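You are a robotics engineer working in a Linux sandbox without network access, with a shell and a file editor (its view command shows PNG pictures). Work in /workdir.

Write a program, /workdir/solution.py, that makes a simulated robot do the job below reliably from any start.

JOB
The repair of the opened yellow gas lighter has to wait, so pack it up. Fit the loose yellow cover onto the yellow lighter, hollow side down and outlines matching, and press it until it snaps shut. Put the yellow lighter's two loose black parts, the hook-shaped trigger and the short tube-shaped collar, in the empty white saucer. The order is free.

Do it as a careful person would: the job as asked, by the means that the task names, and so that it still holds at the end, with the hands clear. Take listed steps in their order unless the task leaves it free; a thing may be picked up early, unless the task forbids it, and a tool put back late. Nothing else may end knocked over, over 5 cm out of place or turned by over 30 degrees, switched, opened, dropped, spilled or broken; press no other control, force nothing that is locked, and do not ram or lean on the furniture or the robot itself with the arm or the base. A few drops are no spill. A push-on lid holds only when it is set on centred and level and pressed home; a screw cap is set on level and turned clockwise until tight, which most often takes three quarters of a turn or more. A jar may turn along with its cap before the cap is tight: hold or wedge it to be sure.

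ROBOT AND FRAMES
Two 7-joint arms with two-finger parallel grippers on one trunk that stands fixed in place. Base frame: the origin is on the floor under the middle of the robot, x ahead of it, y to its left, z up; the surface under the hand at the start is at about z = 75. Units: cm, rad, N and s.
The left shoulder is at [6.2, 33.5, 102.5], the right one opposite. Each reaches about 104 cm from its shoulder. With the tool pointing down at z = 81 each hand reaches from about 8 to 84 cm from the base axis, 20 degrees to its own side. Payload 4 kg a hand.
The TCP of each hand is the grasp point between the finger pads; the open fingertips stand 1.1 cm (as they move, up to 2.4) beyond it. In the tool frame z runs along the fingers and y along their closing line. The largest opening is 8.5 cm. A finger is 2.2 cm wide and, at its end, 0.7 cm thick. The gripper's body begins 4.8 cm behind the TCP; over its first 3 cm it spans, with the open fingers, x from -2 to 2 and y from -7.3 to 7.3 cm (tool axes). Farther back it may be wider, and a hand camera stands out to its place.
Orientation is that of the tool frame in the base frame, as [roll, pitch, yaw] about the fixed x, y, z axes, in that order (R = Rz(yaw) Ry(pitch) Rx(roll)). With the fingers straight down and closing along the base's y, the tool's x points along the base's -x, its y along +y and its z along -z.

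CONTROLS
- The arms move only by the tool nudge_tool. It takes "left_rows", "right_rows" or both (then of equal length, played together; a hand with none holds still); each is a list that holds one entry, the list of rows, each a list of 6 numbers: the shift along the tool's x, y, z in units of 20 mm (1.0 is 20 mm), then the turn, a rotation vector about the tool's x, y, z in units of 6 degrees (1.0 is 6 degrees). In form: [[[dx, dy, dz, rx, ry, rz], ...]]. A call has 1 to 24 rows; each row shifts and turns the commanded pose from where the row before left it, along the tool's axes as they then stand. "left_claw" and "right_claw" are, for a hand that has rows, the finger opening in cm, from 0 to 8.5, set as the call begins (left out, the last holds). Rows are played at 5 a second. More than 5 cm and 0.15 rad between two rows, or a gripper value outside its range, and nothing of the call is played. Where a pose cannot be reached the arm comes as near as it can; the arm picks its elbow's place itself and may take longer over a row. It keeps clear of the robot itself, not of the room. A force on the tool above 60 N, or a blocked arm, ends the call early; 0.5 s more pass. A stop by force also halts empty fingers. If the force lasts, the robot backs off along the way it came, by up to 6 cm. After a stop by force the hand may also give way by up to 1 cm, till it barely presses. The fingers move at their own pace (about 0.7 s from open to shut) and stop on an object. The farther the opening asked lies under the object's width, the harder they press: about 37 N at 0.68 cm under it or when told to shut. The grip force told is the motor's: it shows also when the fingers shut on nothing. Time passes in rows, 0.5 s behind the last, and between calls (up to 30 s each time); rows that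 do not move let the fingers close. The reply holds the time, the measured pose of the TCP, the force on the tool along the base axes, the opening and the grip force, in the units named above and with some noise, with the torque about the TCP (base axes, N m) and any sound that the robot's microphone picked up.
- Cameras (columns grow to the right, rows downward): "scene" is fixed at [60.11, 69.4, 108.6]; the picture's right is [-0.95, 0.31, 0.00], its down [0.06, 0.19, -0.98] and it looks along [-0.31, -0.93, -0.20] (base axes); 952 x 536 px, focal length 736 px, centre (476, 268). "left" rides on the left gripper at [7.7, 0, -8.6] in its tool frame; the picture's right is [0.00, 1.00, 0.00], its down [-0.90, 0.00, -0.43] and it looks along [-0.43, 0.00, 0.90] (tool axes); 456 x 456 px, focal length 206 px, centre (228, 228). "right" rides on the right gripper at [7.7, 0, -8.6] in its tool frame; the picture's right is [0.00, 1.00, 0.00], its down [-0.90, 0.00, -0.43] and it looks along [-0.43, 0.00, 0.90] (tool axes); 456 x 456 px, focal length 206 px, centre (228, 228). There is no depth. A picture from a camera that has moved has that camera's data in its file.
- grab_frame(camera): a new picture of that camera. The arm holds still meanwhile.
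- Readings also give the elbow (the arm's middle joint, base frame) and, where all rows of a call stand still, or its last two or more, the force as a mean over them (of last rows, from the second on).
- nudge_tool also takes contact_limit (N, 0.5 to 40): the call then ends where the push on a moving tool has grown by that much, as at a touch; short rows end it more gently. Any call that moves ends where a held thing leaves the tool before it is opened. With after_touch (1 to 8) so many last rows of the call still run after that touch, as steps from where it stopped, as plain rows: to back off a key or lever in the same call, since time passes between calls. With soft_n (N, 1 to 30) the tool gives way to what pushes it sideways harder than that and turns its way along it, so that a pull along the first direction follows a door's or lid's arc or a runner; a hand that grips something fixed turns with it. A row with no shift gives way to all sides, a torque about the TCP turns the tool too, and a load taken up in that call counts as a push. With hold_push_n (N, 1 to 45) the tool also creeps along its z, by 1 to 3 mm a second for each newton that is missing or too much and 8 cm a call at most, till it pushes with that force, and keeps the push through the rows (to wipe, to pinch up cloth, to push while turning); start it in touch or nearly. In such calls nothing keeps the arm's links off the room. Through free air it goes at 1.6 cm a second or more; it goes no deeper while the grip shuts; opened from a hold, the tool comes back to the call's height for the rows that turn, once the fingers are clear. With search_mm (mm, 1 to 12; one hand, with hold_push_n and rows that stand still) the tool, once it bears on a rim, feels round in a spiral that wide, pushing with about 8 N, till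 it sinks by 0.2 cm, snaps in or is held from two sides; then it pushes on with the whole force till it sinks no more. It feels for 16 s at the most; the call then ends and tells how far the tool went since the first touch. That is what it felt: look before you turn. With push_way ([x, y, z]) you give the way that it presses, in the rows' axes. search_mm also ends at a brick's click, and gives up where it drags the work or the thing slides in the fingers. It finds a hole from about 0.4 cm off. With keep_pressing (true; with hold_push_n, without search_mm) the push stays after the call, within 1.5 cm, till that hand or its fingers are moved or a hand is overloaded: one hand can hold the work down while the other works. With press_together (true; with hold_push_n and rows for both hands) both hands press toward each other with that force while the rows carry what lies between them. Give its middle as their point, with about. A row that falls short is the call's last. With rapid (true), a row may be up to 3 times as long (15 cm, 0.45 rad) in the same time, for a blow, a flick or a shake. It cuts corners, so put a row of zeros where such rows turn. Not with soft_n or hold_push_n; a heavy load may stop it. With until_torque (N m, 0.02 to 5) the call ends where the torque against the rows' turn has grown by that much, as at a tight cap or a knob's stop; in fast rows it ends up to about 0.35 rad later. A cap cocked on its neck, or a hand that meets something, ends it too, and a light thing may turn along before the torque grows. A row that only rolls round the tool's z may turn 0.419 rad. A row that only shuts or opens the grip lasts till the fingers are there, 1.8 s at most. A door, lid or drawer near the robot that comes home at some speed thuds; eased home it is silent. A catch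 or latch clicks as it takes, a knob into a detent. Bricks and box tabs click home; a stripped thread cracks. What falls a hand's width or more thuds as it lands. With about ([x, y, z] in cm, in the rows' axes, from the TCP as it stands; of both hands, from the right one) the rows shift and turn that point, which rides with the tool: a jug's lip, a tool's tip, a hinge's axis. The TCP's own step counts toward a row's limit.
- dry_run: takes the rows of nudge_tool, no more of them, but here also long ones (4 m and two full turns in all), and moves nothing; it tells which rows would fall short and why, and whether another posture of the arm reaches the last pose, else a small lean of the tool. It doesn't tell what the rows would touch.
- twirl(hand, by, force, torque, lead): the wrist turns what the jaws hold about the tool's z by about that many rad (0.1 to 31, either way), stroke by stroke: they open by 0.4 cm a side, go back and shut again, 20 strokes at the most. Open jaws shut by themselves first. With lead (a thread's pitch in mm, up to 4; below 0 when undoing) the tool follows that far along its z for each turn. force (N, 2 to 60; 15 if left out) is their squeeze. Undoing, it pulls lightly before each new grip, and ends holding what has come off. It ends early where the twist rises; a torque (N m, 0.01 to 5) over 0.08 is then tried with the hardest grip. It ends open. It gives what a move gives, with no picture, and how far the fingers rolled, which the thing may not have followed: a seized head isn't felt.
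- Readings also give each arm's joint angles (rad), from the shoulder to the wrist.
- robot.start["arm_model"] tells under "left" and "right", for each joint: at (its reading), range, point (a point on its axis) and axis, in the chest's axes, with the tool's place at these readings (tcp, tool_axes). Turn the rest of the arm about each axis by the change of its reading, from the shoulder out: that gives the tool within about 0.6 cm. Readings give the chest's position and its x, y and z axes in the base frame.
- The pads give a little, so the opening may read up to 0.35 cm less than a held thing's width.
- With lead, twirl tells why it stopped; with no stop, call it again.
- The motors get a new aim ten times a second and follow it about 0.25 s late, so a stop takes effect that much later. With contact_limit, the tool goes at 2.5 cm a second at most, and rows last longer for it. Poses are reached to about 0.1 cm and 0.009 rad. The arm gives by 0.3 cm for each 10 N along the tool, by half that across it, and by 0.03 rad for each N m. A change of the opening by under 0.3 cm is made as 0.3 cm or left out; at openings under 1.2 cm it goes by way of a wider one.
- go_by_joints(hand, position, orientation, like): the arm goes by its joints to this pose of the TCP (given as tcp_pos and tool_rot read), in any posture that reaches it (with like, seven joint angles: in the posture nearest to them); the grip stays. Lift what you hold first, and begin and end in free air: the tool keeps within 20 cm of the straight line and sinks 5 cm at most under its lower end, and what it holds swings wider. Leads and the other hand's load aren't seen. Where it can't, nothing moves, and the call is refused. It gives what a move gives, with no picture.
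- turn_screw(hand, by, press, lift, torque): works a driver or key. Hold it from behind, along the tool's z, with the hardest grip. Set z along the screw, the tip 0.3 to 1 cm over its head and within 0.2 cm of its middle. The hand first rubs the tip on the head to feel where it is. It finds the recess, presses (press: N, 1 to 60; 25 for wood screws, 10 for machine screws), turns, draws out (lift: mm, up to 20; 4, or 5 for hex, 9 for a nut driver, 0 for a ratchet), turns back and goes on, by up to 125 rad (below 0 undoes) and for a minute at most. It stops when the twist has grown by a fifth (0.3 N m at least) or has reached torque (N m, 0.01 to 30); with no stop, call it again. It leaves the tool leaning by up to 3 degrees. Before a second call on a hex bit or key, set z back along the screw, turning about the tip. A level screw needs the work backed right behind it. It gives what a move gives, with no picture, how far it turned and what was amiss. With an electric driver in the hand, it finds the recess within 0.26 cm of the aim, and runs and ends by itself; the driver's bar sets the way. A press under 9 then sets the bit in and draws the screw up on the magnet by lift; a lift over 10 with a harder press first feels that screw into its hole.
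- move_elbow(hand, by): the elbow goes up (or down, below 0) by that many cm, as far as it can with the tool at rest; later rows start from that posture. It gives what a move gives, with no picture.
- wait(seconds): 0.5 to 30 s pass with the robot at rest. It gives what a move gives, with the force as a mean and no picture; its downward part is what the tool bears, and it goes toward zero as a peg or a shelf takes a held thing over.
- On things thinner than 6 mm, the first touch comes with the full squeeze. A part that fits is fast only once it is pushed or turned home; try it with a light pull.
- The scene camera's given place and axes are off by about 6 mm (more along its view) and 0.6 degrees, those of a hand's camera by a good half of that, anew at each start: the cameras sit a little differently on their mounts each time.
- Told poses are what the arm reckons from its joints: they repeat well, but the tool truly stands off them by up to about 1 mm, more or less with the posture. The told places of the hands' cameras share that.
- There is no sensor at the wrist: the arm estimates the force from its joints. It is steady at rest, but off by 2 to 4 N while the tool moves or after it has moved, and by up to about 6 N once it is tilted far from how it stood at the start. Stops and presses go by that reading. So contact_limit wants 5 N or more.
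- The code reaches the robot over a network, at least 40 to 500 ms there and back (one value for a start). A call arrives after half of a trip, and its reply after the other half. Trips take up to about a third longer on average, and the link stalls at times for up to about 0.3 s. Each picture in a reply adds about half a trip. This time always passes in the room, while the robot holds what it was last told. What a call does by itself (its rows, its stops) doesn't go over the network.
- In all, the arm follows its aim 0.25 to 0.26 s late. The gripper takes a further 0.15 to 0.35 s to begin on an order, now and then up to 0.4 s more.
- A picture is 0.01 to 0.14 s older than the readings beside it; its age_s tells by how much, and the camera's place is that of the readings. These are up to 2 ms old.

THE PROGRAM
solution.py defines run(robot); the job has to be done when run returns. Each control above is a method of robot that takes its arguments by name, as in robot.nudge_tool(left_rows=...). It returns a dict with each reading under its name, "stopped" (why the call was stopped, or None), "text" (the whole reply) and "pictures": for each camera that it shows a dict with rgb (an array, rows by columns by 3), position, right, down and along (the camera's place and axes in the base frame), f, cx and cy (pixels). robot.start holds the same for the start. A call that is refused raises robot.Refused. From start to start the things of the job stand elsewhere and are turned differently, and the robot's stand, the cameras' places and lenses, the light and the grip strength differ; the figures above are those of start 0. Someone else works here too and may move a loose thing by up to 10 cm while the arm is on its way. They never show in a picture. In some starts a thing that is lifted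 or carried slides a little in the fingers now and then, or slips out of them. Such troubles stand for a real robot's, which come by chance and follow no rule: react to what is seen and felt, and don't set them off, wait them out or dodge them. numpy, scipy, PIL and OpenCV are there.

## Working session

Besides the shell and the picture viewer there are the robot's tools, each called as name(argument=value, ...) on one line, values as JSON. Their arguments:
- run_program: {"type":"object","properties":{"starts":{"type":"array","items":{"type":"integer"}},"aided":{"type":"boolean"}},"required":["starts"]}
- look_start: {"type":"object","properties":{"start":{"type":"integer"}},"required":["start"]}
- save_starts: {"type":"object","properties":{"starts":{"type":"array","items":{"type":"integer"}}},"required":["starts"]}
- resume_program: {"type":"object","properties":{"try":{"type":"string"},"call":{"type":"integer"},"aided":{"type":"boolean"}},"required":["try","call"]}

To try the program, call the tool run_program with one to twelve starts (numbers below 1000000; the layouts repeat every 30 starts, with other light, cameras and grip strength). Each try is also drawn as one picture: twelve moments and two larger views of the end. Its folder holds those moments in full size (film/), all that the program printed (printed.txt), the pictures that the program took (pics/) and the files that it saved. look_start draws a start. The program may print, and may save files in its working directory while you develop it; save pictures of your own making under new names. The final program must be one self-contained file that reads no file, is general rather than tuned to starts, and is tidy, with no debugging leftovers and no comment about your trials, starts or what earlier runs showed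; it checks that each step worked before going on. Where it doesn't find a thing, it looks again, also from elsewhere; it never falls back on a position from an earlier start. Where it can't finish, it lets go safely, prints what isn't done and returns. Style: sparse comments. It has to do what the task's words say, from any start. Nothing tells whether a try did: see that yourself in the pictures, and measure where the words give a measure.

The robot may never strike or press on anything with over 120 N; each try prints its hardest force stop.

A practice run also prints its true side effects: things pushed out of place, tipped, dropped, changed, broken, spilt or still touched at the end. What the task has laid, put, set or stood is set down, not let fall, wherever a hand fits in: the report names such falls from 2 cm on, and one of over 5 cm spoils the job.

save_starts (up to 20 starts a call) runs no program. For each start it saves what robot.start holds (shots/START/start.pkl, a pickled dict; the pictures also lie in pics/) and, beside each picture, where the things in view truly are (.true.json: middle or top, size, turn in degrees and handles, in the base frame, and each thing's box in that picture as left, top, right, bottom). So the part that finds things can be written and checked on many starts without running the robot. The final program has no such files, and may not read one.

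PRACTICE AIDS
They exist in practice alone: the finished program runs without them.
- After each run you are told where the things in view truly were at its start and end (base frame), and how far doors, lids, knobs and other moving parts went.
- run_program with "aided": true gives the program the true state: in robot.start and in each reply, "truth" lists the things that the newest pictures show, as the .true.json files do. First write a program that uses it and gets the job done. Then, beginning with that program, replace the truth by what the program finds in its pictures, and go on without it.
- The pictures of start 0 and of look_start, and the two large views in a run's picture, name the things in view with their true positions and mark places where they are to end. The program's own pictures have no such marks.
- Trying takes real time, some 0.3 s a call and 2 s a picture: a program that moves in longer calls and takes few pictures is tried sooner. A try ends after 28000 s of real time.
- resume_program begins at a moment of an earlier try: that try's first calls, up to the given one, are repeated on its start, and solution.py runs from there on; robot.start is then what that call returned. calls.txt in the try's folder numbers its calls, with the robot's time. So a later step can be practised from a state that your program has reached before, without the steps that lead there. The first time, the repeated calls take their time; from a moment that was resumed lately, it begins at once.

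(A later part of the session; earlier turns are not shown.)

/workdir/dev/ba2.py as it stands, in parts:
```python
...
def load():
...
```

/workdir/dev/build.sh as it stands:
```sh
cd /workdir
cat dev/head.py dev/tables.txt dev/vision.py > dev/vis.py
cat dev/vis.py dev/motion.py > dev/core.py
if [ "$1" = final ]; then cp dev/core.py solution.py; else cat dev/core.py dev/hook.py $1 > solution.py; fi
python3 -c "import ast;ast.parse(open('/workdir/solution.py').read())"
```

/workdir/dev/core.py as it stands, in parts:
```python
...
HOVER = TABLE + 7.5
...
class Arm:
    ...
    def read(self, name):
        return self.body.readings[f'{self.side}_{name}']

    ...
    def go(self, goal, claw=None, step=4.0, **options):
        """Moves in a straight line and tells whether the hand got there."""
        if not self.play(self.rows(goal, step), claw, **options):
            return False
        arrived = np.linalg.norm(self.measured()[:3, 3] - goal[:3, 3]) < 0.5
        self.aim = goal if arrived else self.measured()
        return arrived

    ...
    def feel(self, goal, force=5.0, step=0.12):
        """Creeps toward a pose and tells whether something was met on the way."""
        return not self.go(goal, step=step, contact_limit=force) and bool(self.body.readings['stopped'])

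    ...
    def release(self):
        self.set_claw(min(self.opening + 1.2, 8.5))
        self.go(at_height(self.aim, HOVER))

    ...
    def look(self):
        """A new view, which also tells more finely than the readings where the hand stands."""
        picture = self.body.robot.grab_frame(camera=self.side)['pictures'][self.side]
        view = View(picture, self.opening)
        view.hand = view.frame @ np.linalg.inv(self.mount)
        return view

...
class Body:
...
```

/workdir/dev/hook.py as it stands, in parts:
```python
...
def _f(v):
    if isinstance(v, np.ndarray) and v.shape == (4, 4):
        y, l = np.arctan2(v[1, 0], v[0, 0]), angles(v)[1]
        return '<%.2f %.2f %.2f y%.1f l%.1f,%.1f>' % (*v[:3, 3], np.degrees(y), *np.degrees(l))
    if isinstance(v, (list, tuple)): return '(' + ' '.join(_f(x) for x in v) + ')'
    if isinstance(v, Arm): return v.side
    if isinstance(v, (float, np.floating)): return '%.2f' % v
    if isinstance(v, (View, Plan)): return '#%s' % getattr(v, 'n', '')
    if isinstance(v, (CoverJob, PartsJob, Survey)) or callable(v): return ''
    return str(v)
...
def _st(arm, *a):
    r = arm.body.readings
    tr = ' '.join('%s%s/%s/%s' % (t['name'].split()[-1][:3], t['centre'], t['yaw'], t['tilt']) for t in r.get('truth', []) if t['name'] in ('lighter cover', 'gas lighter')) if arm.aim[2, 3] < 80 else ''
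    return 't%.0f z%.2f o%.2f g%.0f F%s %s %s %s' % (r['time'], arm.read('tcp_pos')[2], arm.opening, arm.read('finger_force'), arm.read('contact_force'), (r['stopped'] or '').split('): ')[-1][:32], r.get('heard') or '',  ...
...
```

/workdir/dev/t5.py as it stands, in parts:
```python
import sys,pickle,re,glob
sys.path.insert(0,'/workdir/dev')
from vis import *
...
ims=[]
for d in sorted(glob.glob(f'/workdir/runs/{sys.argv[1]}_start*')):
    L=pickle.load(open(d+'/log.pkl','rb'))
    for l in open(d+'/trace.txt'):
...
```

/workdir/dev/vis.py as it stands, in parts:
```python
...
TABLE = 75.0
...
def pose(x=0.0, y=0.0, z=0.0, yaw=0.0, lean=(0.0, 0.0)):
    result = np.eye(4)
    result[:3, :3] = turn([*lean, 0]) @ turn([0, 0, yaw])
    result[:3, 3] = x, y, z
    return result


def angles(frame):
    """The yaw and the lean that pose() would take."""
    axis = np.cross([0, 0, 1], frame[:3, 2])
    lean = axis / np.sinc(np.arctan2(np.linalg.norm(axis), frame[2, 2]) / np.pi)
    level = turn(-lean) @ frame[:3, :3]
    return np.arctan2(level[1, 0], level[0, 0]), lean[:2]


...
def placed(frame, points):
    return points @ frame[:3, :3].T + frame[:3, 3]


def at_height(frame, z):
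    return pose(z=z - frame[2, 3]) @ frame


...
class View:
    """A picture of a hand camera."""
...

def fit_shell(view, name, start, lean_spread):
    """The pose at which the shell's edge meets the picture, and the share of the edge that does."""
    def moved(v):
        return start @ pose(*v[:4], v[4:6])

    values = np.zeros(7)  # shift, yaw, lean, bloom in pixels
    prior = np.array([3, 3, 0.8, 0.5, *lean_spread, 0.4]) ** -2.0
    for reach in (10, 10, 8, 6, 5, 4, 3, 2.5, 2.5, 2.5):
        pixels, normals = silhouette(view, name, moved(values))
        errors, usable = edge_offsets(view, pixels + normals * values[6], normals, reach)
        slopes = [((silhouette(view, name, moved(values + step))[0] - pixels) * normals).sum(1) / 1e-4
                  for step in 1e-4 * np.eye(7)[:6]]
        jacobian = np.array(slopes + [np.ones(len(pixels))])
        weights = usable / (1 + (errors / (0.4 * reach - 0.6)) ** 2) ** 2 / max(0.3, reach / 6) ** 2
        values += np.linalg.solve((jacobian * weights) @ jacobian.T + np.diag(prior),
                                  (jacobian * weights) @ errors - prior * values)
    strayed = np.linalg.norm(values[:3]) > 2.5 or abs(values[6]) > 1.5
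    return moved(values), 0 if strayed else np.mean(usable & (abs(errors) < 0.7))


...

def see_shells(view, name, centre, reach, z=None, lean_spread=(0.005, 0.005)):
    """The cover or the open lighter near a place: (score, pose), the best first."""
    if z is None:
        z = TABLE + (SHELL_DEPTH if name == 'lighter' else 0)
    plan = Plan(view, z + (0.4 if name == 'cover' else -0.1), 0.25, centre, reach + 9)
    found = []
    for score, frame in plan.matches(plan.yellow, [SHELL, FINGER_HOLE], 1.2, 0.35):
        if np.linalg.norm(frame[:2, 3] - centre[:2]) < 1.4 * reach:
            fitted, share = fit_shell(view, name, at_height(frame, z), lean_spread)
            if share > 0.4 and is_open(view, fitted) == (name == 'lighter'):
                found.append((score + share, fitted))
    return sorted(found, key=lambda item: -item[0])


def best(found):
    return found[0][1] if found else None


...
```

```bash
cd /workdir; for d in runs/009_start4 runs/010_start*; do echo $d; grep -E "'step': '0.08'|'contact_limit': '22'" $d/trace.txt | cut -c1-260; done; cat runs/011_start6/printed.txt | cut -c1-900 | tail -2
```

```text
runs/009_start4
go (right <32.91 0.52 77.71 y-178.2 l-0.0,-0.2>) {'step': '0.08', 'contact_limit': '5.00'} -> False t79 z78.40 o4.19 g38 F[-1.2, -0.5, 2.2] stopped in row 9 (right hand): the force on the tool changed  lig[38.1, 0.5, 75.7]/0.0/0 cov[32.5, 0.5, 76.5]/0.0/0
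go (right <32.90 0.51 76.90 y-178.5 l-0.0,-0.0>) {'step': '0.10', 'contact_limit': '22'} -> False t82 z78.32 o4.19 g39 F[-1.1, -1.6, 1.4] stopped in row 13 (right hand): the force on the tool change snap lig[38.1, 0.5, 75.7]/0.0/0 cov[32.5, 0.5, 76.4]/0.0/0
runs/010_start0
go (left <33.06 -4.52 77.81 y0.4 l-0.7,0.1>) {'step': '0.08', 'contact_limit': '5.00'} -> False t81 z78.41 o4.20 g37 F[0.3, -0.6, 1.8] the force on the tool changed by  lig[38.2, -4.5, 75.8]/0.0/1 cov[32.6, -4.6, 76.5]/0.0/1
go (left <33.05 -4.52 76.91 y0.1 l-0.6,0.1>) {'step': '0.10', 'contact_limit': '22'} -> False t84 z78.30 o4.20 g36 F[-1.5, 0.0, 2.3] the force on the tool changed by snap lig[38.2, -4.5, 75.7]/0.0/1 cov[32.6, -4.5, 76.4]/0.0/1
runs/010_start1
go (left <37.59 0.50 77.75 y0.3 l-0.4,-0.2>) {'step': '0.08', 'contact_limit': '5.00'} -> False t74 z78.35 o4.16 g34 F[-1.8, 1.0, -0.1] the force on the tool changed by  lig[43.1, 0.5, 75.8]/0.0/0 cov[37.5, 0.4, 76.5]/0.0/0
go (left <37.59 0.51 76.85 y0.3 l-0.1,-0.2>) {'step': '0.10', 'contact_limit': '22'} -> False t78 z78.20 o4.16 g34 F[-1.5, 1.7, -0.8] the force on the tool changed by snap lig[43.1, 0.4, 75.7]/0.0/0 cov[37.5, 0.5, 76.4]/0.0/0
runs/010_start2
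go (left <32.71 5.53 77.78 y-0.5 l0.2,-1.7>) {'step': '0.08', 'contact_limit': '5.00'} -> False t90 z78.41 o4.22 g36 F[0.1, 0.4, 2.0] the force on the tool changed by  lig[38.1, 5.4, 75.8]/-1.0/0 cov[32.5, 5.5, 76.5]/-1.0/0
go (left <32.75 5.56 76.91 y-0.5 l0.3,-1.7>) {'step': '0.10', 'contact_limit': '22'} -> False t93 z78.26 o4.15 g36 F[-0.1, 1.2, 2.4] the force on the tool changed by snap lig[38.1, 5.4, 75.7]/-1.0/0 cov[32.4, 5.5, 76.4]/-1.0/0
runs/010_start3
go (left <37.74 15.40 77.04 y0.1 l0.1,-0.7>) {'step': '0.08', 'contact_limit': '5.00'} -> False t96 z78.34 o4.19 g29 F[-0.9, 1.5, 0.5] the force on the tool changed by  lig[43.2, 15.3, 75.7]/0.0/1 cov[37.6, 15.3, 76.5]/-1.0/1
go (left <37.81 15.41 77.58 y0.3 l-1.0,-1.8>) {'step': '0.08', 'contact_limit': '5.00'} -> False t106 z78.34 o4.19 g29 F[0.8, -0.5, 1.0] the force on the tool changed by  lig[43.2, 15.3, 75.8]/0.0/0 cov[37.6, 15.4, 76.5]/0.0/1
go (left <37.77 15.44 76.84 y0.4 l-0.5,-1.6>) {'step': '0.10', 'contact_limit': '22'} -> False t109 z78.15 o4.19 g28 F[0.3, 0.8, 0.9] the force on the tool changed by snap lig[43.2, 15.3, 75.7]/0.0/0 cov[37.6, 15.3, 76.4]/0.0/0
runs/010_start5
go (left <37.57 4.98 77.83 y-1.0 l-0.7,-0.6>) {'step': '0.08', 'contact_limit': '5.00'} -> False t151 z78.42 o4.21 g34 F[0.5, 2.2, 0.6] the force on the tool changed by  lig[43.0, 4.7, 75.8]/-1.0/1 cov[37.4, 4.8, 76.5]/-1.0/1
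go (left <37.64 4.83 76.92 y-0.6 l-0.6,-0.2>) {'step': '0.10', 'contact_limit': '22'} -> False t154 z78.24 o4.21 g34 F[-0.1, 2.7, -1.6] the force on the tool changed by snap lig[43.1, 4.6, 75.8]/-1.0/0 cov[37.4, 4.8, 76.4]/-1.0/0
runs/010_start6
go (left <36.44 8.23 77.76 y12.9 l-1.0,-0.6>) {'step': '0.08', 'contact_limit': '5.00'} -> False t163 z78.39 o4.20 g38 F[0.4, 0.8, 1.0] the force on the tool changed by  lig[41.3, 9.2, 75.8]/13.0/1 cov[35.8, 8.0, 76.5]/13.0/1
go (left <36.47 8.23 76.89 y13.2 l-1.0,-0.8>) {'step': '0.10', 'contact_limit': '22'} -> False t166 z78.32 o4.20 g37 F[-0.1, 1.0, 2.2] the force on the tool changed by  lig[41.3, 9.2, 75.7]/13.0/0 cov[35.9, 7.9, 76.5]/13.0/0
go (left <36.42 8.27 77.52 y13.7 l-2.2,-2.7>) {'step': '0.08', 'contact_limit': '5.00'} -> False t179 z78.34 o4.20 g38 F[-0.8, 0.8, 0.9] the force on the tool changed by  lig[41.4, 9.2, 75.8]/12.0/2 cov[35.9, 8.0, 76.5]/13.0/2
go (left <36.40 8.22 77.49 y12.7 l-2.3,-2.7>) {'step': '0.08', 'contact_limit': '5.00'} -> False t191 z78.34 o4.20 g38 F[-1.2, -0.3, 1.3] the force on the tool changed by  lig[41.4, 9.1, 75.8]/12.0/1 cov[35.8, 8.0, 76.5]/12.0/1
runs/010_start7
go (right <41.49 -12.74 77.84 y53.5 l-0.6,0.7>) {'step': '0.08', 'contact_limit': '5.00'} -> False t122 z78.51 o4.16 g32 F[-0.3, -1.2, 3.1] the force on the tool changed by  lig[45.0, -8.6, 75.8]/50.0/1 cov[41.4, -12.9, 76.5]/50.0/1
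go (right <41.48 -12.81 77.01 y53.1 l-0.3,0.5>) {'step': '0.10', 'contact_limit': '22'} -> False t125 z78.30 o4.16 g32 F[-0.2, -0.3, 2.8] the force on the tool changed by snap lig[45.0, -8.6, 75.7]/50.0/0 cov[41.4, -12.9, 76.4]/50.0/0
runs/010_start8
go (left <45.01 -1.95 77.74 y45.1 l-0.3,0.3>) {'step': '0.08', 'contact_limit': '5.00'} -> False t73 z78.35 o4.16 g38 F[0.1, 0.6, 1.9] the force on the tool changed by  lig[49.0, 1.9, 75.7]/46.0/0 cov[45.1, -2.1, 76.5]/45.0/0
go (left <45.06 -1.97 76.85 y45.3 l-0.2,-0.0>) {'step': '0.10', 'contact_limit': '22'} -> False t76 z78.22 o4.16 g39 F[-0.5, -1.2, 1.3] the force on the tool changed by snap lig[49.1, 1.9, 75.7]/45.0/0 cov[45.1, -2.1, 76.4]/45.0/0
31 time: 182.3 | left_tcp_pos: [36.65, 8.26, 78.1] | left_tool_rot: [3.121, -0.013, 0.234] | left_contact_force: [-1.2, 1.1, 4.7] | left_ft_torque: [-0.25, -0.2, 0.02] | left_opening: 4.2 | left_finger_force: 37.7 | left_joint angles: [0.674, 0.611, 0.002, 2.051, -0.01, 0.456, -0.897] | left_elbow: [25.2, 18.41, 136.91] | right_tcp t182 z78.10 o4.20 g38 F[-1.2, 1.1, 4.7] the force on the tool changed by  lig[41.5, 9.1, 75.7]/12.0/0 cov[36.0, 8.0, 76.5]/12.0/0
34 time: 186.2 | left_tcp_pos: [36.64, 8.18, 78.02] | left_tool_rot: [3.124, -0.018, 0.231] | left_contact_force: [-4.3, 4.6, 36.3] | left_ft_torque: [0.13, 0.09, 0.02] | left_opening: 4.2 | left_finger_force: 37.9 | left_joint angles: [0.686, 0.614, 0.01, 2.049, -0.007, 0.456, -0.901] | left_elbow: [25.09, 18.11, 136.88] | right_t t186 z78.02 o4.20 g38 F[-4.3, 4.6, 36.3]   lig[41.5, 9.1, 75.7]/12.0/0 cov[36.0, 7.9, 76.4]/12.0/0
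```

```bash
cd /workdir; cat > dev/x1.py <<'E'
def mk(robot):
    st = dict(robot.start); st['pictures'] = {s: robot.grab_frame(camera=s)['pictures'][s] for s in ('left', 'right')}
    robot.start.update(st)
    return Body(robot)
def run(robot):
    body = mk(robot); arm = body.arms[0]
    arm.release(); print(_st(arm))
    v = arm.look()
    cover = best(see_shells(v, 'cover', np.array([36.1, 8.2]), 3, 76.5, (0.03, 0.03))); print(_f(cover))
    for x, f in ((-0.8, 20), (-0.8, 28), (-0.8, 35), (-0.8, 40), (-3.5, 40), (5.5, 40)):
        spot = pose(*placed(cover, np.array([x, -0.4, 0]))[:2], HOVER, angles(arm.aim)[0])
        arm.go(spot, claw=0)
        arm.go(at_height(spot, TABLE + 5.2))
        arm.feel(at_height(spot, TABLE + 2), f, step=0.15)
        print(x, f, _st(arm))
        arm.go(spot)
        if body.snapped: break
    _pk.dump(_LOG, open('log.pkl', 'wb'))
E
sh dev/build.sh dev/x1.py
```

```text
(no output)
```

resume_program(try="010_start6", call=80, aided=true)

```text
start 6: the program ran to its end; ended at 188 s after 13 calls; force stops 0; side effects: none; picture: runs/012_start6/film.png
truly, at the start (base frame, cm): gas lighter middle [41.3, 9.2, 75.7], turned 13.0 degrees; lighter trigger middle [44.7, -1.7, 75.4], turned -108.0 degrees; parts saucer middle [40.2, -14.5, 76.0], turned -11.0 degrees; lighter collar middle [74.0, -1.6, 75.9], turned -174.0 degrees; lighter cover middle [42.5, 23.7, 75.5], turned -90.0 degrees; ignition wire middle [38.7, 8.9, 76.1]; gas hose middle [38.0, 8.4, 75.6]; spare screw middle [66.5, 26.4, 75.2], turned -133.0 degrees; yellow lighter gas lever middle [35.0, 7.4, 76.1], slid to -0.0 (shut 0.0, open 0.4); yellow lighter flame lever middle [34.4, 5.9, 75.9], turned to 0.0 degrees (shut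 -14.0, open 14.0); tape roll middle [67.2, 34.5, 76.3], turned -70.0 degrees; small screwdriver middle [67.5, -0.7, 75.8], turned 51.0 degrees; nozzle insulator middle [63.7, 4.5, 75.4], turned -62.0 degrees; lace mat middle [70.0, 10.0, 75.0], its own corners [[57.6, 27.3, 75.0], [57.6, -7.4, 75.0], [82.4, -7.4, 75.0], [82.4, 27.3, 75.0]], 100% lying open; tweezers middle [60.5, 47.6, 75.4], turned -8.0 degrees; tweezer arm middle [60.0, 48.1, 75.4], turned to -0.0 degrees (shut 0.0, open 4.0)
truly, at the end (base frame, cm): gas lighter middle [41.4, 9.2, 75.7], turned 12.0 degrees; lighter trigger middle [44.7, -1.7, 75.4], turned -108.0 degrees; parts saucer middle [40.2, -14.5, 76.0], turned -11.0 degrees; lighter collar middle [74.0, -1.6, 75.9], turned -174.0 degrees; lighter cover middle [35.8, 8.0, 76.4], turned 12.0 degrees; yellow lighter igniter button middle [35.9, 8.7, 75.9], slid to -0.0 (shut 0.0, open 0.4); ignition wire middle [38.7, 8.9, 76.1]; gas hose middle [38.1, 8.5, 75.6]; nozzle insulator middle [63.7, 4.5, 75.4], turned -62.0 degrees; small screwdriver middle [67.5, -0.7, 75.8], turned 51.0 degrees; lace mat middle [70.0, 10.0, 75.0], its own corners [[57.6, 27.3, 75.0], [57.6, -7.4, 75.0], [82.4, -7.4, 75.0], [82.4, 27.3, 75.0]], 100% lying open; spare screw middle [66.5, 26.4, 75.2], turned -133.0 degrees; candle snuffer middle [58.6, -51.7, 76.6], turned -78.0 degrees; case screw middle [76.6, 5.4, 75.2], turned -117.0 degrees; tape roll middle [67.2, 34.5, 76.3], turned -70.0 degrees
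truly, parts that move: yellow lighter gas lever slides from 0 (shut) to 4 (open) mm: -0 at the start, -0 to -0 on the way, -0 at the end; yellow lighter flame lever turns from -14 (shut) to 14 (open) degrees: 0 at the start, 0 to 0 on the way, 0 at the end; tweezer arm turns from 0 (shut) to 4 (open) degrees: -0 at the start, -0 to -0 on the way, -0 at the end; yellow lighter igniter button slides from 0 (shut) to 4 (open) mm: -0 at the start, -0 to -0 on the way, -0 at the end
t171 z82.49 o5.40 g0 F[0.1, 0.8, -2.1]   
<36.15 8.21 76.52 y12.2 l-0.9,0.6>
-0.8 20 t179 z79.32 o0.00 g28 F[-0.1, 0.3, 2.4] the force on the tool changed by  lig[41.4, 9.2, 75.7]/12.0/0 cov[35.8, 8.0, 76.5]/12.0/0
-0.8 28 t187 z79.20 o0.00 g28 F[-0.7, 1.7, 1.8] the force on the tool changed by snap lig[41.4, 9.2, 75.7]/12.0/0 cov[35.8, 8.0, 76.4]/12.0/0
```

```bash
cd /workdir; grep -n -E "held_cover|lighter \[|look [0-9]+ .* (7[0-9]|80)\.|step': '0.(08|40)" runs/010_start3/trace.txt | tail -22| cut -c1-230; echo; grep -h "held_cover" runs/010_start*/trace.txt | cut -c1-150
```

```text
40:see_shells (#6 lighter [35.97 23.62] 32)  -> () 
41:see_shells (#9 lighter [ 35.94 -14.45] 32)  -> ((1.86 <37.13 14.97 75.78 y-0.3 l-0.1,0.1>)) 
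42:see_shells (#8 lighter [ 35.94 -14.45] 32)  -> ((1.62 <37.14 14.85 75.88 y-0.4 l0.1,0.0>)) 
43:see_shells (#11 lighter [53.32  1.58] 32)  -> () 
44:see_shells (#10 lighter [53.32  1.58] 32)  -> ((1.85 <37.03 15.09 75.58 y-0.2 l-0.1,0.2>)) 
49:see_shells (#12 lighter [37.14 14.85] 16) {'lean_spread': '(0.03 0.03)'} -> ((1.91 <37.53 15.61 75.96 y0.2 l0.0,-0.1>)) 
69:look 15 <34.04 22.03 80.36 y-0.1 l-0.0,-0.4>
71:held_cover ( #15 <-0.40 0.00 -2.35 y0.0 l0.0,0.0>)  -> <-0.41 -0.04 -2.11 y0.3 l0.2,0.9> 
72:see_shells (#15 lighter [37.53 15.61] 12)  -> ((1.41 <37.52 15.32 75.43 y0.3 l0.1,0.2>)) 
75:go (left <37.91 15.37 78.44 y-0.0 l-0.2,-0.7>) {'step': '0.40'} -> True t93 z78.44 o4.19 g29 F[-1.4, 1.3, 1.5]   lig[43.1, 15.5, 75.8]/0.0/0 cov[37.7, 15.3, 76.6]/0.0/1
76:look 16 <38.07 15.35 78.44 y-0.1 l-0.4,-0.7>
78:held_cover ( #16 <-0.41 -0.04 -2.11 y0.3 l0.2,0.9>)  -> <-0.43 -0.04 -2.12 y0.5 l-0.1,0.2> 
80:go (left <37.74 15.40 77.04 y0.1 l0.1,-0.7>) {'step': '0.08', 'contact_limit': '5.00'} -> False t96 z78.34 o4.19 g29 F[-0.9, 1.5, 0.5] the force on the tool changed by  lig[43.2, 15.3, 75.7]/0.0/1 cov[37.6, 15.3, 76.5]/-1.0/1
84:look 17 <33.92 21.77 80.36 y0.3 l0.4,0.2>
86:held_cover ( #17 <-0.41 -0.04 -2.11 y0.3 l0.2,0.9>)  -> <-0.42 -0.03 -2.10 y-0.1 l0.7,2.0> 
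87:see_shells (#17 lighter [37.52 15.32] 12)  -> ((1.45 <37.57 15.30 75.91 y0.4 l-0.0,0.1>)) 
90:go (left <37.92 15.36 78.92 y0.5 l-0.7,-2.0>) {'step': '0.40'} -> True t103 z78.82 o4.19 g29 F[0.5, 1.7, -0.3]   lig[43.2, 15.3, 75.7]/0.0/0 cov[37.7, 15.3, 77.0]/0.0/1
91:look 18 <38.02 15.32 78.86 y0.8 l-0.5,-2.1>
93:held_cover ( #18 <-0.42 -0.03 -2.10 y-0.1 l0.7,2.0>)  -> <-0.43 -0.04 -2.16 y-0.0 l1.1,1.8> 
95:go (left <37.81 15.41 77.58 y0.3 l-1.0,-1.8>) {'step': '0.08', 'contact_limit': '5.00'} -> False t106 z78.34 o4.19 g29 F[0.8, -0.5, 1.0] the force on the tool changed by  lig[43.2, 15.3, 75.8]/0.0/0 cov[37.6, 15.4, 76.5]/0.0/1
102:see_shells (#19 lighter [37.57 15.3 ] 12 75.91)  -> () 
137:look 22 <32.12 2.68 80.83 y-50.1 l0.1,-0.2>

held_cover ( #9 <-0.40 0.00 -2.35 y0.0 l0.0,0.0>)  -> <-0.51 0.04 -2.01 y0.2 l0.7,0.1> 
held_cover ( #10 <-0.51 0.04 -2.01 y0.2 l0.7,0.1>)  -> <-0.56 0.05 -2.05 y0.3 l-0.4,-0.3> 
held_cover ( #9 <-0.40 0.00 -2.35 y0.0 l0.0,0.0>)  -> <-0.25 0.01 -2.56 y-0.4 l0.3,0.4> 
held_cover ( #10 <-0.25 0.01 -2.56 y-0.4 l0.3,0.4>)  -> <-0.23 -0.01 -2.57 y-0.4 l1.0,-0.0> 
held_cover ( #9 <-0.40 0.00 -2.35 y0.0 l0.0,0.0>)  -> <-0.23 -0.09 -2.39 y-1.3 l0.2,0.2> 
held_cover ( #12 <-0.40 0.00 -2.35 y0.0 l0.0,0.0>)  -> <-0.21 -0.11 -2.51 y-0.1 l0.0,1.7> 
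held_cover ( #13 <-0.21 -0.11 -2.51 y-0.1 l0.0,1.7>)  -> <-0.23 -0.12 -2.49 y-0.0 l-0.0,1.4> 
held_cover ( #15 <-0.40 0.00 -2.35 y0.0 l0.0,0.0>)  -> <-0.41 -0.04 -2.11 y0.3 l0.2,0.9> 
held_cover ( #16 <-0.41 -0.04 -2.11 y0.3 l0.2,0.9>)  -> <-0.43 -0.04 -2.12 y0.5 l-0.1,0.2> 
held_cover ( #17 <-0.41 -0.04 -2.11 y0.3 l0.2,0.9>)  -> <-0.42 -0.03 -2.10 y-0.1 l0.7,2.0> 
held_cover ( #18 <-0.42 -0.03 -2.10 y-0.1 l0.7,2.0>)  -> <-0.43 -0.04 -2.16 y-0.0 l1.1,1.8> 
held_cover ( #12 <-0.40 0.00 -2.35 y0.0 l0.0,0.0>)  -> <-0.18 -0.10 -1.89 y-2.9 l-0.1,0.8> 
held_cover ( #18 <-0.40 0.00 -2.35 y0.0 l0.0,0.0>)  -> <-0.31 -0.14 -1.87 y-0.8 l0.7,0.4> 
held_cover ( #19 <-0.31 -0.14 -1.87 y-0.8 l0.7,0.4>)  -> <-0.34 -0.14 -1.98 y-0.7 l0.5,0.4> 
held_cover ( #15 <-0.40 0.00 -2.35 y0.0 l0.0,0.0>)  -> <-0.33 -0.08 -1.72 y-0.1 l1.5,1.0> 
held_cover ( #16 <-0.33 -0.08 -1.72 y-0.1 l1.5,1.0>)  -> None 
held_cover ( #17 <-0.33 -0.08 -1.72 y-0.1 l1.5,1.0>)  -> <-0.32 -0.08 -1.70 y-0.2 l1.2,0.8> 
held_cover ( #18 <-0.32 -0.08 -1.70 y-0.2 l1.2,0.8>)  -> <-0.32 -0.08 -1.73 y-0.2 l1.0,0.5> 
held_cover ( #19 <-0.32 -0.08 -1.70 y-0.2 l1.2,0.8>)  -> <-0.31 -0.06 -1.59 y-0.5 l2.4,1.7> 
held_cover ( #20 <-0.31 -0.06 -1.59 y-0.5 l2.4,1.7>)  -> <-0.33 -0.07 -1.69 y-0.5 l3.1,2.0> 
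held_cover ( #21 <-0.31 -0.06 -1.59 y-0.5 l2.4,1.7>)  -> <-0.32 -0.06 -1.58 y-0.5 l2.5,2.2> 
held_cover ( #22 <-0.32 -0.06 -1.58 y-0.5 l2.5,2.2>)  -> <-0.32 -0.07 -1.62 y-0.6 l2.0,1.9> 
held_cover ( #23 <-0.32 -0.06 -1.58 y-0.5 l2.5,2.2>)  -> <-0.32 -0.06 -1.58 y-0.6 l2.8,2.6> 
held_cover ( #24 <-0.32 -0.06 -1.58 y-0.6 l2.8,2.6>)  -> None 
held_cover ( #26 <-0.40 0.00 -2.35 y0.0 l0.0,0.0>)  -> <-0.28 -0.08 -1.73 y0.1 l1.0,0.9> 
held_cover ( #13 <-0.40 0.00 -2.35 y0.0 l0.0,0.0>)  -> <-0.17 -0.27 -2.72 y-3.1 l-0.2,-0.8> 
held_cover ( #14 <-0.17 -0.27 -2.72 y-3.1 l-0.2,-0.8>)  -> <-0.20 -0.27 -2.83 y-3.2 l-1.6,-0.4> 
held_cover ( #9 <-0.40 0.00 -2.35 y0.0 l0.0,0.0>)  -> <-0.50 -0.03 -2.92 y0.1 l0.2,-0.1> 
held_cover ( #10 <-0.50 -0.03 -2.92 y0.1 l0.2,-0.1>)  -> <-0.54 -0.04 -3.05 y0.0 l0.5,0.5> 
```

```bash
cd /workdir; python3 - <<'E'
import re
s=open('dev/vision.py').read()
s=s.replace("def fit_shell(view, name, start, lean_spread):","def fit_shell(view, name, start, spread):")
s=s.replace("prior = np.array([3, 3, 0.8, 0.5, *lean_spread, 0.4]) ** -2.0","prior = np.array([3, 3, spread[0], 0.5, *spread[1:], 0.4]) ** -2.0")
s=s.replace("z=None, lean_spread=(0.005, 0.005)):","z=None, spread=(0.8, 0.005, 0.005)):")
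s=s.replace("at_height(frame, z), lean_spread)","at_height(frame, z), spread)")
open('dev/vision.py','w').write(s)
E
sh dev/build.sh
cat > dev/t6.py <<'E'
import sys,pickle,re,glob
sys.path.insert(0,'/workdir/dev')
from vis import *
def P(s):
    v=[float(x) for x in s.replace('y','').replace('l','').replace(',',' ').split()]
    return pose(*v[:3],np.radians(v[3]),np.radians(v[4:6]))
def F(v):
    y,l=angles(v); return '<%.2f %.2f %.2f y%.1f l%.1f,%.1f>'%(*v[:3,3],np.degrees(y),*np.degrees(l))
for d in sorted(glob.glob('/workdir/runs/009_start*')+glob.glob(f'/workdir/runs/{sys.argv[1]}_start*')):
    L=pickle.load(open(d+'/log.pkl','rb')); T=open(d+'/trace.txt').read().split('\n'); print(d)
    for i,l in enumerate(T):
        m=re.match(r"see_shells \(#(\d+) cover .*0.10 0.10.*-> \(\([\d.]+ <([^>]*)>",l)
        if m: cov=P(m[2])
        if l.startswith('pick') and 'True' in l: tab=cov[2,3]
        m=re.match(r"held_cover \( #(\d+) <([^>]*)>\)  -> <([^>]*)>",l)
        if m and 'lighter' in T[i+1] and T[i+1].startswith('see_shells'):
            e=L[int(m[1])]; v=View(e['pic'],e['opening']); H=e['hand']
            lm=re.search(r"-> \(\([\d.]+ <([^>]*)>",T[i+1])
            if not lm: continue
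            old=P(lm[1]); oh=P(m[3])
            tr=next((re.search(r'lig\[([^\]]*)\]/([-\d.]+)',x) for x in T[i::-1] if 'lig[' in x),None)
            t=[float(x) for x in tr[1].split(',')]; ty=np.radians(float(tr[2]))
            c,sh=fit_shell(v,'cover',H@pose(-0.4,0,-2.35+tab-75),(0.8,0.006,0.02))
            c2,sh2=fit_shell(v,'cover',H@pose(-0.4,0,-2.35+tab-75),(0.05,0.006,0.02))
            l2,s2=fit_shell(v,'lighter',at_height(pose(*old[:2,3],0,angles(old)[0]),tab+0.95),(0.02,0.005,0.005))
            l3,s3=fit_shell(v,'lighter',at_height(pose(*old[:2,3],0,angles(old)[0]),tab+0.95),(0.8,0.005,0.005))
            inv=np.linalg.inv(H)
            print(' #%s tab %+.2f held %+.2f lig %+.2f'%(m[1],tab-75,oh[2,3]+2.35,old[2,3]-75.9),F(inv@c),'%.2f'%sh,F(inv@c2),'%.2f'%sh2,'|',F(old),F(l2),'%.2f %.2f z%.2f'%(s2,s3,l3[2,3]), 'T %.2f %.2f'%(t[0]-5.65*np.cos(ty),t[1]-5.65*np.sin(ty)))
E
python3 dev/t6.py 010
```

```text
/workdir/runs/009_start4Traceback (most recent call last):
  File "/workdir/dev/t6.py", line 14, in <module>
    if l.startswith('pick') and 'True' in l: tab=cov[2,3]
                                                 ^^^
NameError: name 'cov' is not defined
```

```bash
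cd /workdir; sed -i "s#glob.glob('/workdir/runs/009_start\*')+##" dev/t6.py; python3 dev/t6.py 010
```

```text
/workdir/runs/010_start0
 #9 tab +0.33 held +0.34 lig +0.35 <-0.50 0.04 -2.00 y0.2 l0.1,0.1> 0.54 <-0.50 0.04 -2.00 y0.2 l0.1,0.1> 0.54 | <32.62 -4.57 76.25 y0.2 l-0.1,0.0> <32.62 -4.56 76.27 y0.2 l0.0,-0.1> 0.82 0.83 z76.25 T 32.45 -4.50
/workdir/runs/010_start1
 #9 tab -0.32 held -0.21 lig -0.29 <-0.25 0.01 -2.56 y-0.4 l0.1,0.4> 0.61 <-0.26 0.01 -2.59 y-0.4 l0.1,0.5> 0.61 | <37.26 0.67 75.61 y-0.1 l0.0,0.2> <37.26 0.67 75.63 y-0.0 l0.1,0.2> 0.83 0.83 z75.61 T 37.45 0.50
/workdir/runs/010_start2
 #9 tab -0.15 held -0.04 lig -0.23 <-0.23 -0.09 -2.39 y-1.3 l0.1,0.2> 0.60 <-0.24 -0.09 -2.42 y-1.3 l0.1,0.3> 0.60 | <32.44 5.44 75.67 y0.1 l0.0,0.1> <32.44 5.49 75.78 y0.1 l0.4,0.0> 0.81 0.81 z75.67 T 32.45 5.50
 #12 tab +1.02 held -0.16 lig -0.15 <-0.21 -0.11 -2.50 y-0.1 l-0.0,1.6> 0.56 <-0.20 -0.23 -1.38 y1.7 l-0.0,0.5> 0.20 | <32.44 5.43 75.75 y-0.4 l0.0,0.0> <32.37 4.78 76.96 y1.0 l-0.2,0.1> 0.00 0.80 z75.75 T 32.55 5.50
/workdir/runs/010_start3
 #15 tab +0.14 held +0.24 lig -0.47 <-0.41 -0.04 -2.11 y0.3 l0.0,0.8> 0.54 <-0.43 -0.04 -2.15 y0.3 l0.0,1.0> 0.56 | <37.52 15.32 75.43 y0.3 l0.1,0.2> <37.51 15.55 76.07 y0.4 l0.4,0.2> 0.80 0.56 z75.77 T 37.45 15.50
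 #17 tab +0.14 held +0.25 lig +0.01 <-0.42 -0.03 -2.09 y-0.1 l0.1,1.9> 0.54 <-0.43 -0.03 -2.14 y-0.2 l0.1,2.2> 0.57 | <37.57 15.30 75.91 y0.4 l0.0,0.1> <37.55 15.38 76.07 y0.1 l0.3,0.2> 0.80 0.82 z75.94 T 37.55 15.30
/workdir/runs/010_start5
 #12 tab +0.41 held +0.46 lig +0.51 <-0.18 -0.09 -1.88 y-2.9 l-0.0,0.7> 0.54 <-0.19 -0.10 -1.90 y-3.0 l-0.0,0.8> 0.56 | <37.39 5.43 76.41 y-0.2 l0.0,0.2> <37.40 5.41 76.37 y-0.2 l-0.1,0.2> 0.80 0.79 z76.41 T 37.45 5.50
 #18 tab +1.28 held +0.48 lig +0.51 <-0.31 -0.13 -1.86 y-0.8 l0.1,0.3> 0.52 <-0.23 -0.22 -1.12 y0.5 l-0.0,0.5> 0.25 | <37.27 4.82 76.41 y-1.6 l0.0,0.1> <37.31 5.25 77.21 y-1.4 l0.3,0.0> 0.00 0.80 z76.42 T 37.35 4.90
/workdir/runs/010_start6
 #15 tab +0.54 held +0.63 lig +0.67 <-0.32 -0.08 -1.71 y-0.2 l0.1,0.8> 0.51 <-0.34 -0.08 -1.76 y-0.2 l0.1,0.9> 0.50 | <36.16 8.23 76.57 y12.9 l0.0,0.2> <36.17 8.20 76.50 y12.9 l-0.2,0.2> 0.80 0.78 z76.57 T 35.79 7.93
 #17 tab +0.54 held +0.65 lig +0.64 <-0.32 -0.08 -1.68 y-0.2 l0.1,0.7> 0.51 <-0.33 -0.07 -1.75 y-0.3 l0.1,0.6> 0.52 | <36.17 8.22 76.54 y12.9 l0.0,0.3> <36.18 8.20 76.50 y12.9 l-0.2,0.2> 0.77 0.78 z76.54 T 35.79 7.93
 #19 tab +0.54 held +0.76 lig +0.47 <-0.32 -0.06 -1.58 y-0.5 l0.2,1.5> 0.50 <-0.37 -0.06 -1.73 y-0.6 l0.1,2.0> 0.45 | <36.13 8.23 76.37 y12.5 l-0.2,0.2> <36.13 8.17 76.47 y12.5 l-0.5,0.1> 0.78 0.78 z76.37 T 35.79 7.93
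 #21 tab +0.54 held +0.77 lig +0.48 <-0.32 -0.06 -1.57 y-0.5 l0.1,1.9> 0.49 <-0.37 -0.05 -1.73 y-0.7 l0.1,2.0> 0.42 | <36.15 8.23 76.38 y12.2 l-0.2,0.2> <36.16 8.18 76.47 y12.2 l-0.5,0.1> 0.79 0.79 z76.38 T 35.87 8.03
 #23 tab +0.54 held +0.77 lig +0.45 <-0.32 -0.05 -1.57 y-0.6 l0.1,2.3> 0.49 <-0.37 -0.04 -1.73 y-0.9 l0.1,2.1> 0.43 | <36.13 8.24 76.35 y12.0 l-0.2,0.2> <36.14 8.18 76.47 y12.0 l-0.5,0.2> 0.78 0.78 z76.35 T 35.87 7.93
 #26 tab +0.54 held +0.62 lig +0.65 <-0.28 -0.08 -1.71 y0.1 l0.1,0.7> 0.50 <-0.29 -0.07 -1.76 y-0.0 l0.1,0.6> 0.51 | <36.18 8.28 76.55 y11.6 l0.0,0.2> <36.19 8.26 76.50 y11.6 l-0.2,0.1> 0.76 0.78 z76.55 T 35.85 8.02
/workdir/runs/010_start7
 #13 tab -0.42 held -0.37 lig -0.33 <-0.17 -0.27 -2.72 y-3.1 l-0.1,-0.8> 0.62 <-0.18 -0.27 -2.73 y-3.1 l-0.1,-0.7> 0.62 | <41.49 -13.10 75.57 y50.2 l0.0,-0.1> <41.51 -13.11 75.53 y50.2 l-0.0,-0.1> 0.80 0.81 z75.57 T 41.47 -12.73
/workdir/runs/010_start8
 #9 tab -0.72 held -0.57 lig -0.65 <-0.50 -0.03 -2.92 y0.0 l0.1,-0.1> 0.59 <-0.52 -0.03 -2.98 y0.0 l0.1,0.1> 0.60 | <44.76 -2.27 75.25 y45.5 l-0.1,0.1> <44.76 -2.27 75.23 y45.5 l-0.2,0.1> 0.83 0.83 z75.24 T 45.00 -2.10
```

```bash
cd /workdir; sed -n 226,300p runs/010_start6/trace.txt | grep -v "^go" | cut -c1-330; echo; sed -n 111,160p runs/010_start2/trace.txt | cut -c1-250 | grep -v "^see_parts"; grep -B3 -A3 "^go.*-> False" runs/010_start1/trace.txt | tail -12 | cut -c1-220
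```

```text
see_parts (#30 trigger [35.94 23.8 ] 32)  -> ((0.86 <45.04 -2.20 75.40 y-6.0 l0.0,0.0>) (0.59 <24.04 23.00 75.40 y-108.0 l0.0,0.0>) (0.46 <46.09 -4.00 75.40 y-120.0 l0.0,0.0>)) 
see_parts (#29 trigger [35.94 23.8 ] 32)  -> ((0.90 <45.04 -1.90 75.40 y-6.0 l0.0,0.0>) (0.52 <24.04 18.35 75.40 y-108.0 l0.0,0.0>) (0.43 <45.79 -3.85 75.40 y-120.0 l0.0,0.0>)) 
see_parts (#32 trigger [ 36.07 -14.45] 32)  -> ((0.66 <44.42 -1.60 75.40 y-6.0 l0.0,0.0>) (0.46 <24.77 -3.85 75.40 y30.0 l0.0,0.0>)) 
see_parts (#31 trigger [ 36.07 -14.45] 32)  -> ((0.84 <44.42 -1.75 75.40 y-6.0 l0.0,0.0>)) 
see_parts (#34 trigger [53.49  1.6 ] 32)  -> ((0.86 <44.59 -1.60 75.40 y-6.0 l0.0,0.0>) (0.55 <73.54 -2.20 75.40 y-96.0 l0.0,0.0>)) 
see_parts (#33 trigger [53.49  1.6 ] 32)  -> ((0.81 <44.59 -1.60 75.40 y-6.0 l0.0,0.0>) (0.48 <73.54 -2.20 75.40 y-84.0 l0.0,0.0>)) 
choose_grip ( trigger <45.04 -1.90 75.40 y-6.0 l0.0,0.0>)  -> (right <45.04 -1.90 77.40 y-6.0 l0.0,0.0> 4.60 0) 
look 36 <45.23 -2.06 82.55 y-5.7 l0.2,-0.0>
confirm_parts (#36 trigger [45.04 -1.9 ])  -> (() #) 
look 37 <42.12 -4.47 89.94 y39.1 l0.1,-0.1>
confirm_parts (#37 trigger [45.04 -1.9 ])  -> ((<44.54 -1.70 75.40 y-6.0 l0.0,0.0>) #) 
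choose_grip ( trigger <44.54 -1.70 75.40 y-6.0 l0.0,0.0> #)  -> (right <44.54 -1.70 77.40 y-6.0 l0.0,0.0> 4.60 0) 
look 38 <44.66 -1.82 82.44 y-5.8 l0.1,0.0>
confirm_parts (#38 trigger [44.54 -1.7 ])  -> (() #) 
look 39 <41.65 -4.32 89.92 y40.0 l0.2,-0.0>
confirm_parts (#39 trigger [44.54 -1.7 ])  -> ((<44.54 -1.70 75.40 y-6.0 l0.0,0.0>) #) 
choose_grip ( trigger <44.54 -1.70 75.40 y-6.0 l0.0,0.0> #)  -> (right <44.54 -1.70 77.40 y-6.0 l0.0,0.0> 4.60 0) 
look 40 <44.65 -1.76 82.48 y-5.8 l0.1,0.1>
confirm_parts (#40 trigger [44.54 -1.7 ])  -> (() #) 
look 41 <41.63 -4.30 90.03 y39.9 l0.2,-0.0>
confirm_parts (#41 trigger [44.54 -1.7 ])  -> ((<44.54 -1.70 75.40 y-6.0 l0.0,0.0>) #) 
choose_grip ( trigger <44.54 -1.70 75.40 y-6.0 l0.0,0.0> #)  -> (right <44.54 -1.70 77.40 y-6.0 l0.0,0.0> 4.60 0) 
look 42 <44.71 -1.80 82.53 y-5.7 l0.2,0.1>
confirm_parts (#42 trigger [44.54 -1.7 ])  -> (() #) 
look 43 <41.65 -4.32 90.00 y39.8 l0.1,-0.1>
confirm_parts (#43 trigger [44.54 -1.7 ])  -> ((<44.54 -1.70 75.40 y-6.0 l0.0,0.0>) #) 
choose_grip ( trigger <44.54 -1.70 75.40 y-6.0 l0.0,0.0> #)  -> (right <44.54 -1.70 77.40 y-6.0 l0.0,0.0> 4.60 0) 
choose_grip ( trigger <73.54 -2.20 75.40 y-84.0 l0.0,0.0>)  -> (left <73.27 -1.77 77.37 y-85.7 l-24.9,-9.5> 4.60 0) 
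look 44 <73.34 -1.59 82.49 y-85.3 l-25.1,-9.2>
confirm_parts (#44 trigger [73.54 -2.2 ])  -> (() #) 
look 45 <70.10 -0.17 89.87 y-27.8 l-8.3,-15.2>
confirm_parts (#45 trigger [73.54 -2.2 ])  -> (() #) 
look 46 <35.12 5.01 104.99 y-34.0 l-0.0,0.1>
look 47 <35.09 12.96 104.99 y-34.0 l-0.0,0.1>
look 48 <35.15 -33.21 104.95 y-34.2 l0.2,0.1>
look 49 <35.05 -25.15 104.93 y-34.2 l0.2,0.1>
look 50 <51.12 -17.19 105.04 y-35.5 l0.2,-17.1>
look 51 <51.09 -9.21 105.03 y-35.5 l0.1,-17.1>
see_parts (#47 trigger [36.09  4.26] 32)  -> ((0.90 <45.04 -1.94 75.40 y-6.0 l0.0,0.0>) (0.51 <24.94 2.56 75.40 y24.0 l0.0,0.0>)) 
see_parts (#46 trigger [36.09  4.26] 32)  -> ((0.81 <44.89 -1.79 75.40 y-6.0 l0.0,0.0>)) 
see_parts (#49 trigger [ 36.16 -33.79] 32)  -> ((0.89 <44.51 -1.74 75.40 y-6.0 l0.0,0.0>) (0.55 <23.96 -19.74 75.40 y108.0 l0.0,0.0>)) 
see_parts (#48 trigger [ 36.16 -33.79] 32)  -> ((0.88 <44.51 -1.74 75.40 y-6.0 l0.0,0.0>) (0.65 <23.81 -24.39 75.40 y108.0 l0.0,0.0>)) 
see_parts (#51 trigger [ 53.55 -17.77] 32)  -> ((0.80 <44.65 -1.47 75.40 y-12.0 l0.0,0.0>) (0.57 <73.60 -1.92 75.40 y-84.0 l0.0,0.0>)) 
see_parts (#50 trigger [ 53.55 -17.77] 32)  -> ((0.86 <44.65 -1.62 75.40 y-6.0 l0.0,0.0>) (0.62 <73.45 -1.92 75.40 y-66.0 l0.0,0.0>)) 
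choose_grip ( trigger <44.51 -1.74 75.40 y-6.0 l0.0,0.0>)  -> (right <44.51 -1.74 77.40 y-6.0 l0.0,0.0> 4.60 0) 
look 52 <44.66 -1.83 82.49 y-5.9 l0.0,-0.2>
confirm_parts (#52 trigger [44.51 -1.74])  -> ((<44.81 -1.54 75.40 y-6.0 l0.0,0.0>) #) 
choose_grip ( trigger <44.81 -1.54 75.40 y-6.0 l0.0,0.0> #)  -> (right <44.81 -1.54 77.40 y-6.0 l0.0,0.0> 4.60 0) 
find ( trigger)  -> (right <44.81 -1.54 77.40 y-6.0 l0.0,0.0> 4.60 0) 
set_claw (right 0)  -> None t391 z77.47 o2.76 g38 F[-0.1, 0.0, 1.7]   lig[41.3, 9.1, 75.7]/13.0/0 cov[31.6, 12.3, 75.5]/7.0/0

choose_grip ( trigger <24.64 -10.91 75.40 y72.0 l0.0,0.0>)  -> (right <24.64 -10.91 77.40 y72.0 l0.0,0.0> 4.60 0) 
go (right <24.64 -10.91 82.50 y72.0 l0.0,0.0> 8.50 4.00)  -> True t127 z82.38 o8.53 g0 F[-0.3, 0.3, -1.5]   
look 22 <24.83 -10.74 82.35 y72.0 l-0.5,0.1>
confirm_parts (#22 trigger [ 24.64 -10.91])  -> ((<24.54 -10.81 75.40 y72.0 l0.0,0.0>) #) 
choose_grip ( trigger <24.54 -10.81 75.40 y72.0 l0.0,0.0> #)  -> (right <24.54 -10.81 77.40 y72.0 l0.0,0.0> 4.60 0) 
find ( trigger)  -> (right <24.54 -10.81 77.40 y72.0 l0.0,0.0> 4.60 0) 
go (right <24.54 -10.81 79.16 y72.0 l0.0,0.0>) {'claw': '4.60'} -> True t129 z79.13 o4.62 g0 F[-0.9, 1.0, -1.2]   lig[38.1, 5.3, 75.7]/-1.0/0 cov[32.5, 5.5, 76.4]/-1.0/0
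go (right <24.54 -10.81 76.36 y72.0 l0.0,0.0>) {'step': '0.14', 'contact_limit': '5.00'} -> False t133 z77.16 o4.62 g0 F[-0.9, 0.0, 0.1] the force on the tool changed by  lig[38.1, 5.3, 75.7]/-1.0/0 cov[32.5, 5.5, 76.4]/-1.0/0
go (right <24.54 -10.81 77.45 y72.0 l0.0,0.0>)  -> True t134 z77.47 o4.62 g0 F[-0.2, -0.8, -1.8]   lig[38.1, 5.3, 75.7]/-1.0/0 cov[32.5, 5.5, 76.4]/-1.0/0
set_claw (right 0)  -> None t136 z77.48 o0.00 g29 F[0.0, -0.8, -1.9]   lig[38.1, 5.3, 75.7]/-1.0/0 cov[32.5, 5.5, 76.4]/-1.0/0
set_claw (right 4.60)  -> None t138 z77.48 o4.62 g0 F[0.0, -0.7, -2.0]   lig[38.1, 5.3, 75.7]/-1.0/0 cov[32.5, 5.5, 76.4]/-1.0/0
set_claw (right 5.82)  -> None t140 z77.48 o5.85 g0 F[0.0, -0.8, -1.9]   lig[38.1, 5.3, 75.7]/-1.0/0 cov[32.5, 5.5, 76.4]/-1.0/0
go (right <24.54 -10.81 82.50 y72.0 l0.0,0.0>)  -> True t141 z82.54 o5.85 g0 F[-0.9, 1.0, -1.4]   
pick ( trigger right <24.54 -10.81 77.40 y72.0 l0.0,0.0> 4.60 0)  -> False 
go (right <35.81 -30.79 91.00 y5.2 l0.0,0.0> 8.50 4.00)  -> True t144 z90.89 o8.53 g0 F[-0.3, 1.6, -2.7]   
look 23 <35.88 -30.70 90.88 y5.1 l-0.1,0.0>
see_saucers (#23 [ 39.79 -30.43] 12 0.65)  -> ((1.00 <39.79 -30.43 77.00 y0.0 l0.0,0.0>)) 
parts_in_saucer (#23 <39.79 -30.43 77.00 y0.0 l0.0,0.0>)  -> set() 
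go (right <35.81 -30.79 92.00 y5.2 l0.0,0.0>)  -> True t145 z91.89 o8.53 g0 F[0.2, 0.7, -3.6]   
go (right <32.00 -48.00 103.00 y0.0 l0.0,0.0>)  -> True t146 z102.88 o8.53 g0 F[-1.1, 1.6, -2.3]   
go (left <35.00 5.00 105.00 y-34.4 l0.0,0.0> 8.50 4.00)  -> True t150 z104.95 o8.53 g0 F[1.4, 2.8, 1.7]   
look 24 <34.94 5.07 104.95 y-34.5 l-0.3,0.6>
go (left <35.00 13.00 105.00 y-34.4 l0.0,0.0> 8.50 4.00)  -> True t152 z104.78 o8.53 g0 F[0.8, 0.3, -0.3]   
look 25 <34.88 13.03 104.80 y-34.5 l0.0,0.5>
go (left <35.00 13.00 105.00 y-34.4 l0.0,0.0>)  -> True t152 z104.79 o8.53 g0 F[0.9, 0.4, -0.1]   
go (left <32.00 48.00 103.00 y0.0 l0.0,0.0>)  -> True t155 z102.81 o8.53 g0 F[-0.2, 0.7, 1.9]   
go (right <35.00 -33.00 105.00 y-34.4 l0.0,0.0> 8.50 4.00)  -> True t157 z104.84 o8.53 g0 F[-0.6, -0.3, -0.8]   
look 26 <35.16 -33.03 104.82 y-34.3 l-0.1,-0.0>
go (right <35.00 -25.00 105.00 y-34.4 l0.0,0.0> 8.50 4.00)  -> True t158 z104.85 o8.53 g0 F[1.7, -0.1, -1.0]   
look 27 <35.02 -24.93 104.84 y-34.3 l-0.2,-0.0>
go (right <51.00 -17.00 105.00 y-35.6 l0.0,-17.2> 8.50 4.00)  -> True t160 z104.87 o8.53 g0 F[1.2, -0.5, -0.4]   
look 28 <51.08 -17.05 104.84 y-35.7 l-0.1,-16.9>
go (right <51.00 -9.00 105.00 y-35.6 l0.0,-17.2> 8.50 4.00)  -> True t161 z104.92 o8.53 g0 F[-0.5, -1.3, -0.8]   
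look 29 <51.03 -9.03 104.89 y-35.7 l-0.1,-17.1>
choose_grip ( trigger <28.23 -18.96 75.40 y66.0 l0.0,0.0>)  -> (right <28.29 -18.83 77.40 y66.0 l-7.9,3.5> 4.60 0) 
go (right <28.29 -18.83 82.50 y66.0 l-7.9,3.5> 8.50 4.00)  -> True t174 z82.45 o8.53 g0 F[0.8, 0.3, -0.8]   
look 30 <28.18 -18.78 82.42 y66.0 l-8.0,3.6>
confirm_parts (#30 trigger [ 28.23 -18.96])  -> ((<28.13 -18.56 75.40 y66.0 l0.0,0.0>) #) 
go (right <73.24 -11.70 76.66 y6.0 l0.9,-8.5>) {'step': '0.14', 'contact_limit': '5.00'} -> False t159 z77.56 o3.32 g0 F[-0.4, 1.9, 0.7] the force on the tool changed by  lig[43.1, 0.4, 75.7]/-1.0/0
go (right <73.24 -11.70 77.74 y6.0 l0.9,-8.5>)  -> True t160 z77.76 o3.28 g0 F[-1.1, 1.1, 0.7]   lig[43.1, 0.4, 75.7]/-1.0/0
set_claw (right 0)  -> None t162 z77.78 o1.59 g34 F[-0.8, 1.6, 0.7]   lig[43.1, 0.4, 75.7]/-1.0/0
go (right <73.24 -11.70 81.14 y6.0 l0.9,-8.5>) {'step': '1'} -> True t164 z81.06 o1.59 g35 F[-0.5, 1.4, 1.5]   
--
look 23 <32.90 -35.01 81.09 y-2.9 l0.1,0.3>
see_saucers (#23 [ 38.91 -35.16] 12 0.45)  -> ((0.76 <38.76 -35.16 77.00 y0.0 l0.0,0.0>)) 
go (right <38.87 -33.16 81.14 y-2.9 l0.0,0.0>) {'step': '2'} -> True t170 z81.02 o1.59 g35 F[-3.0, 0.6, -0.3]   
go (right <38.87 -33.16 76.00 y-2.9 l0.0,0.0>) {'step': '0.20', 'contact_limit': '5.00'} -> False t173 z78.56 o1.59 g34 F[0.6, 0.4, 3.7] the force on the tool changed by  lig[43.1, 0.4, 75.7]/-1.0/0 cov[37.5, 0.5, 76.4]/
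set_claw (right 2.79)  -> None t175 z78.56 o2.84 g0 F[0.9, 0.2, 3.1]   lig[43.1, 0.4, 75.7]/-1.0/0 cov[37.5, 0.5, 76.4]/-1.0/0
go (right <38.87 -33.12 82.50 y-2.8 l-0.1,-0.3>)  -> True t176 z82.51 o2.84 g0 F[-0.9, 1.7, -0.9]   
go (right <34.77 -34.96 91.00 y-2.9 l0.0,0.0> 8.50 4.00)  -> True t178 z91.02 o8.48 g0 F[-1.4, 1.5, 0.3]   
```

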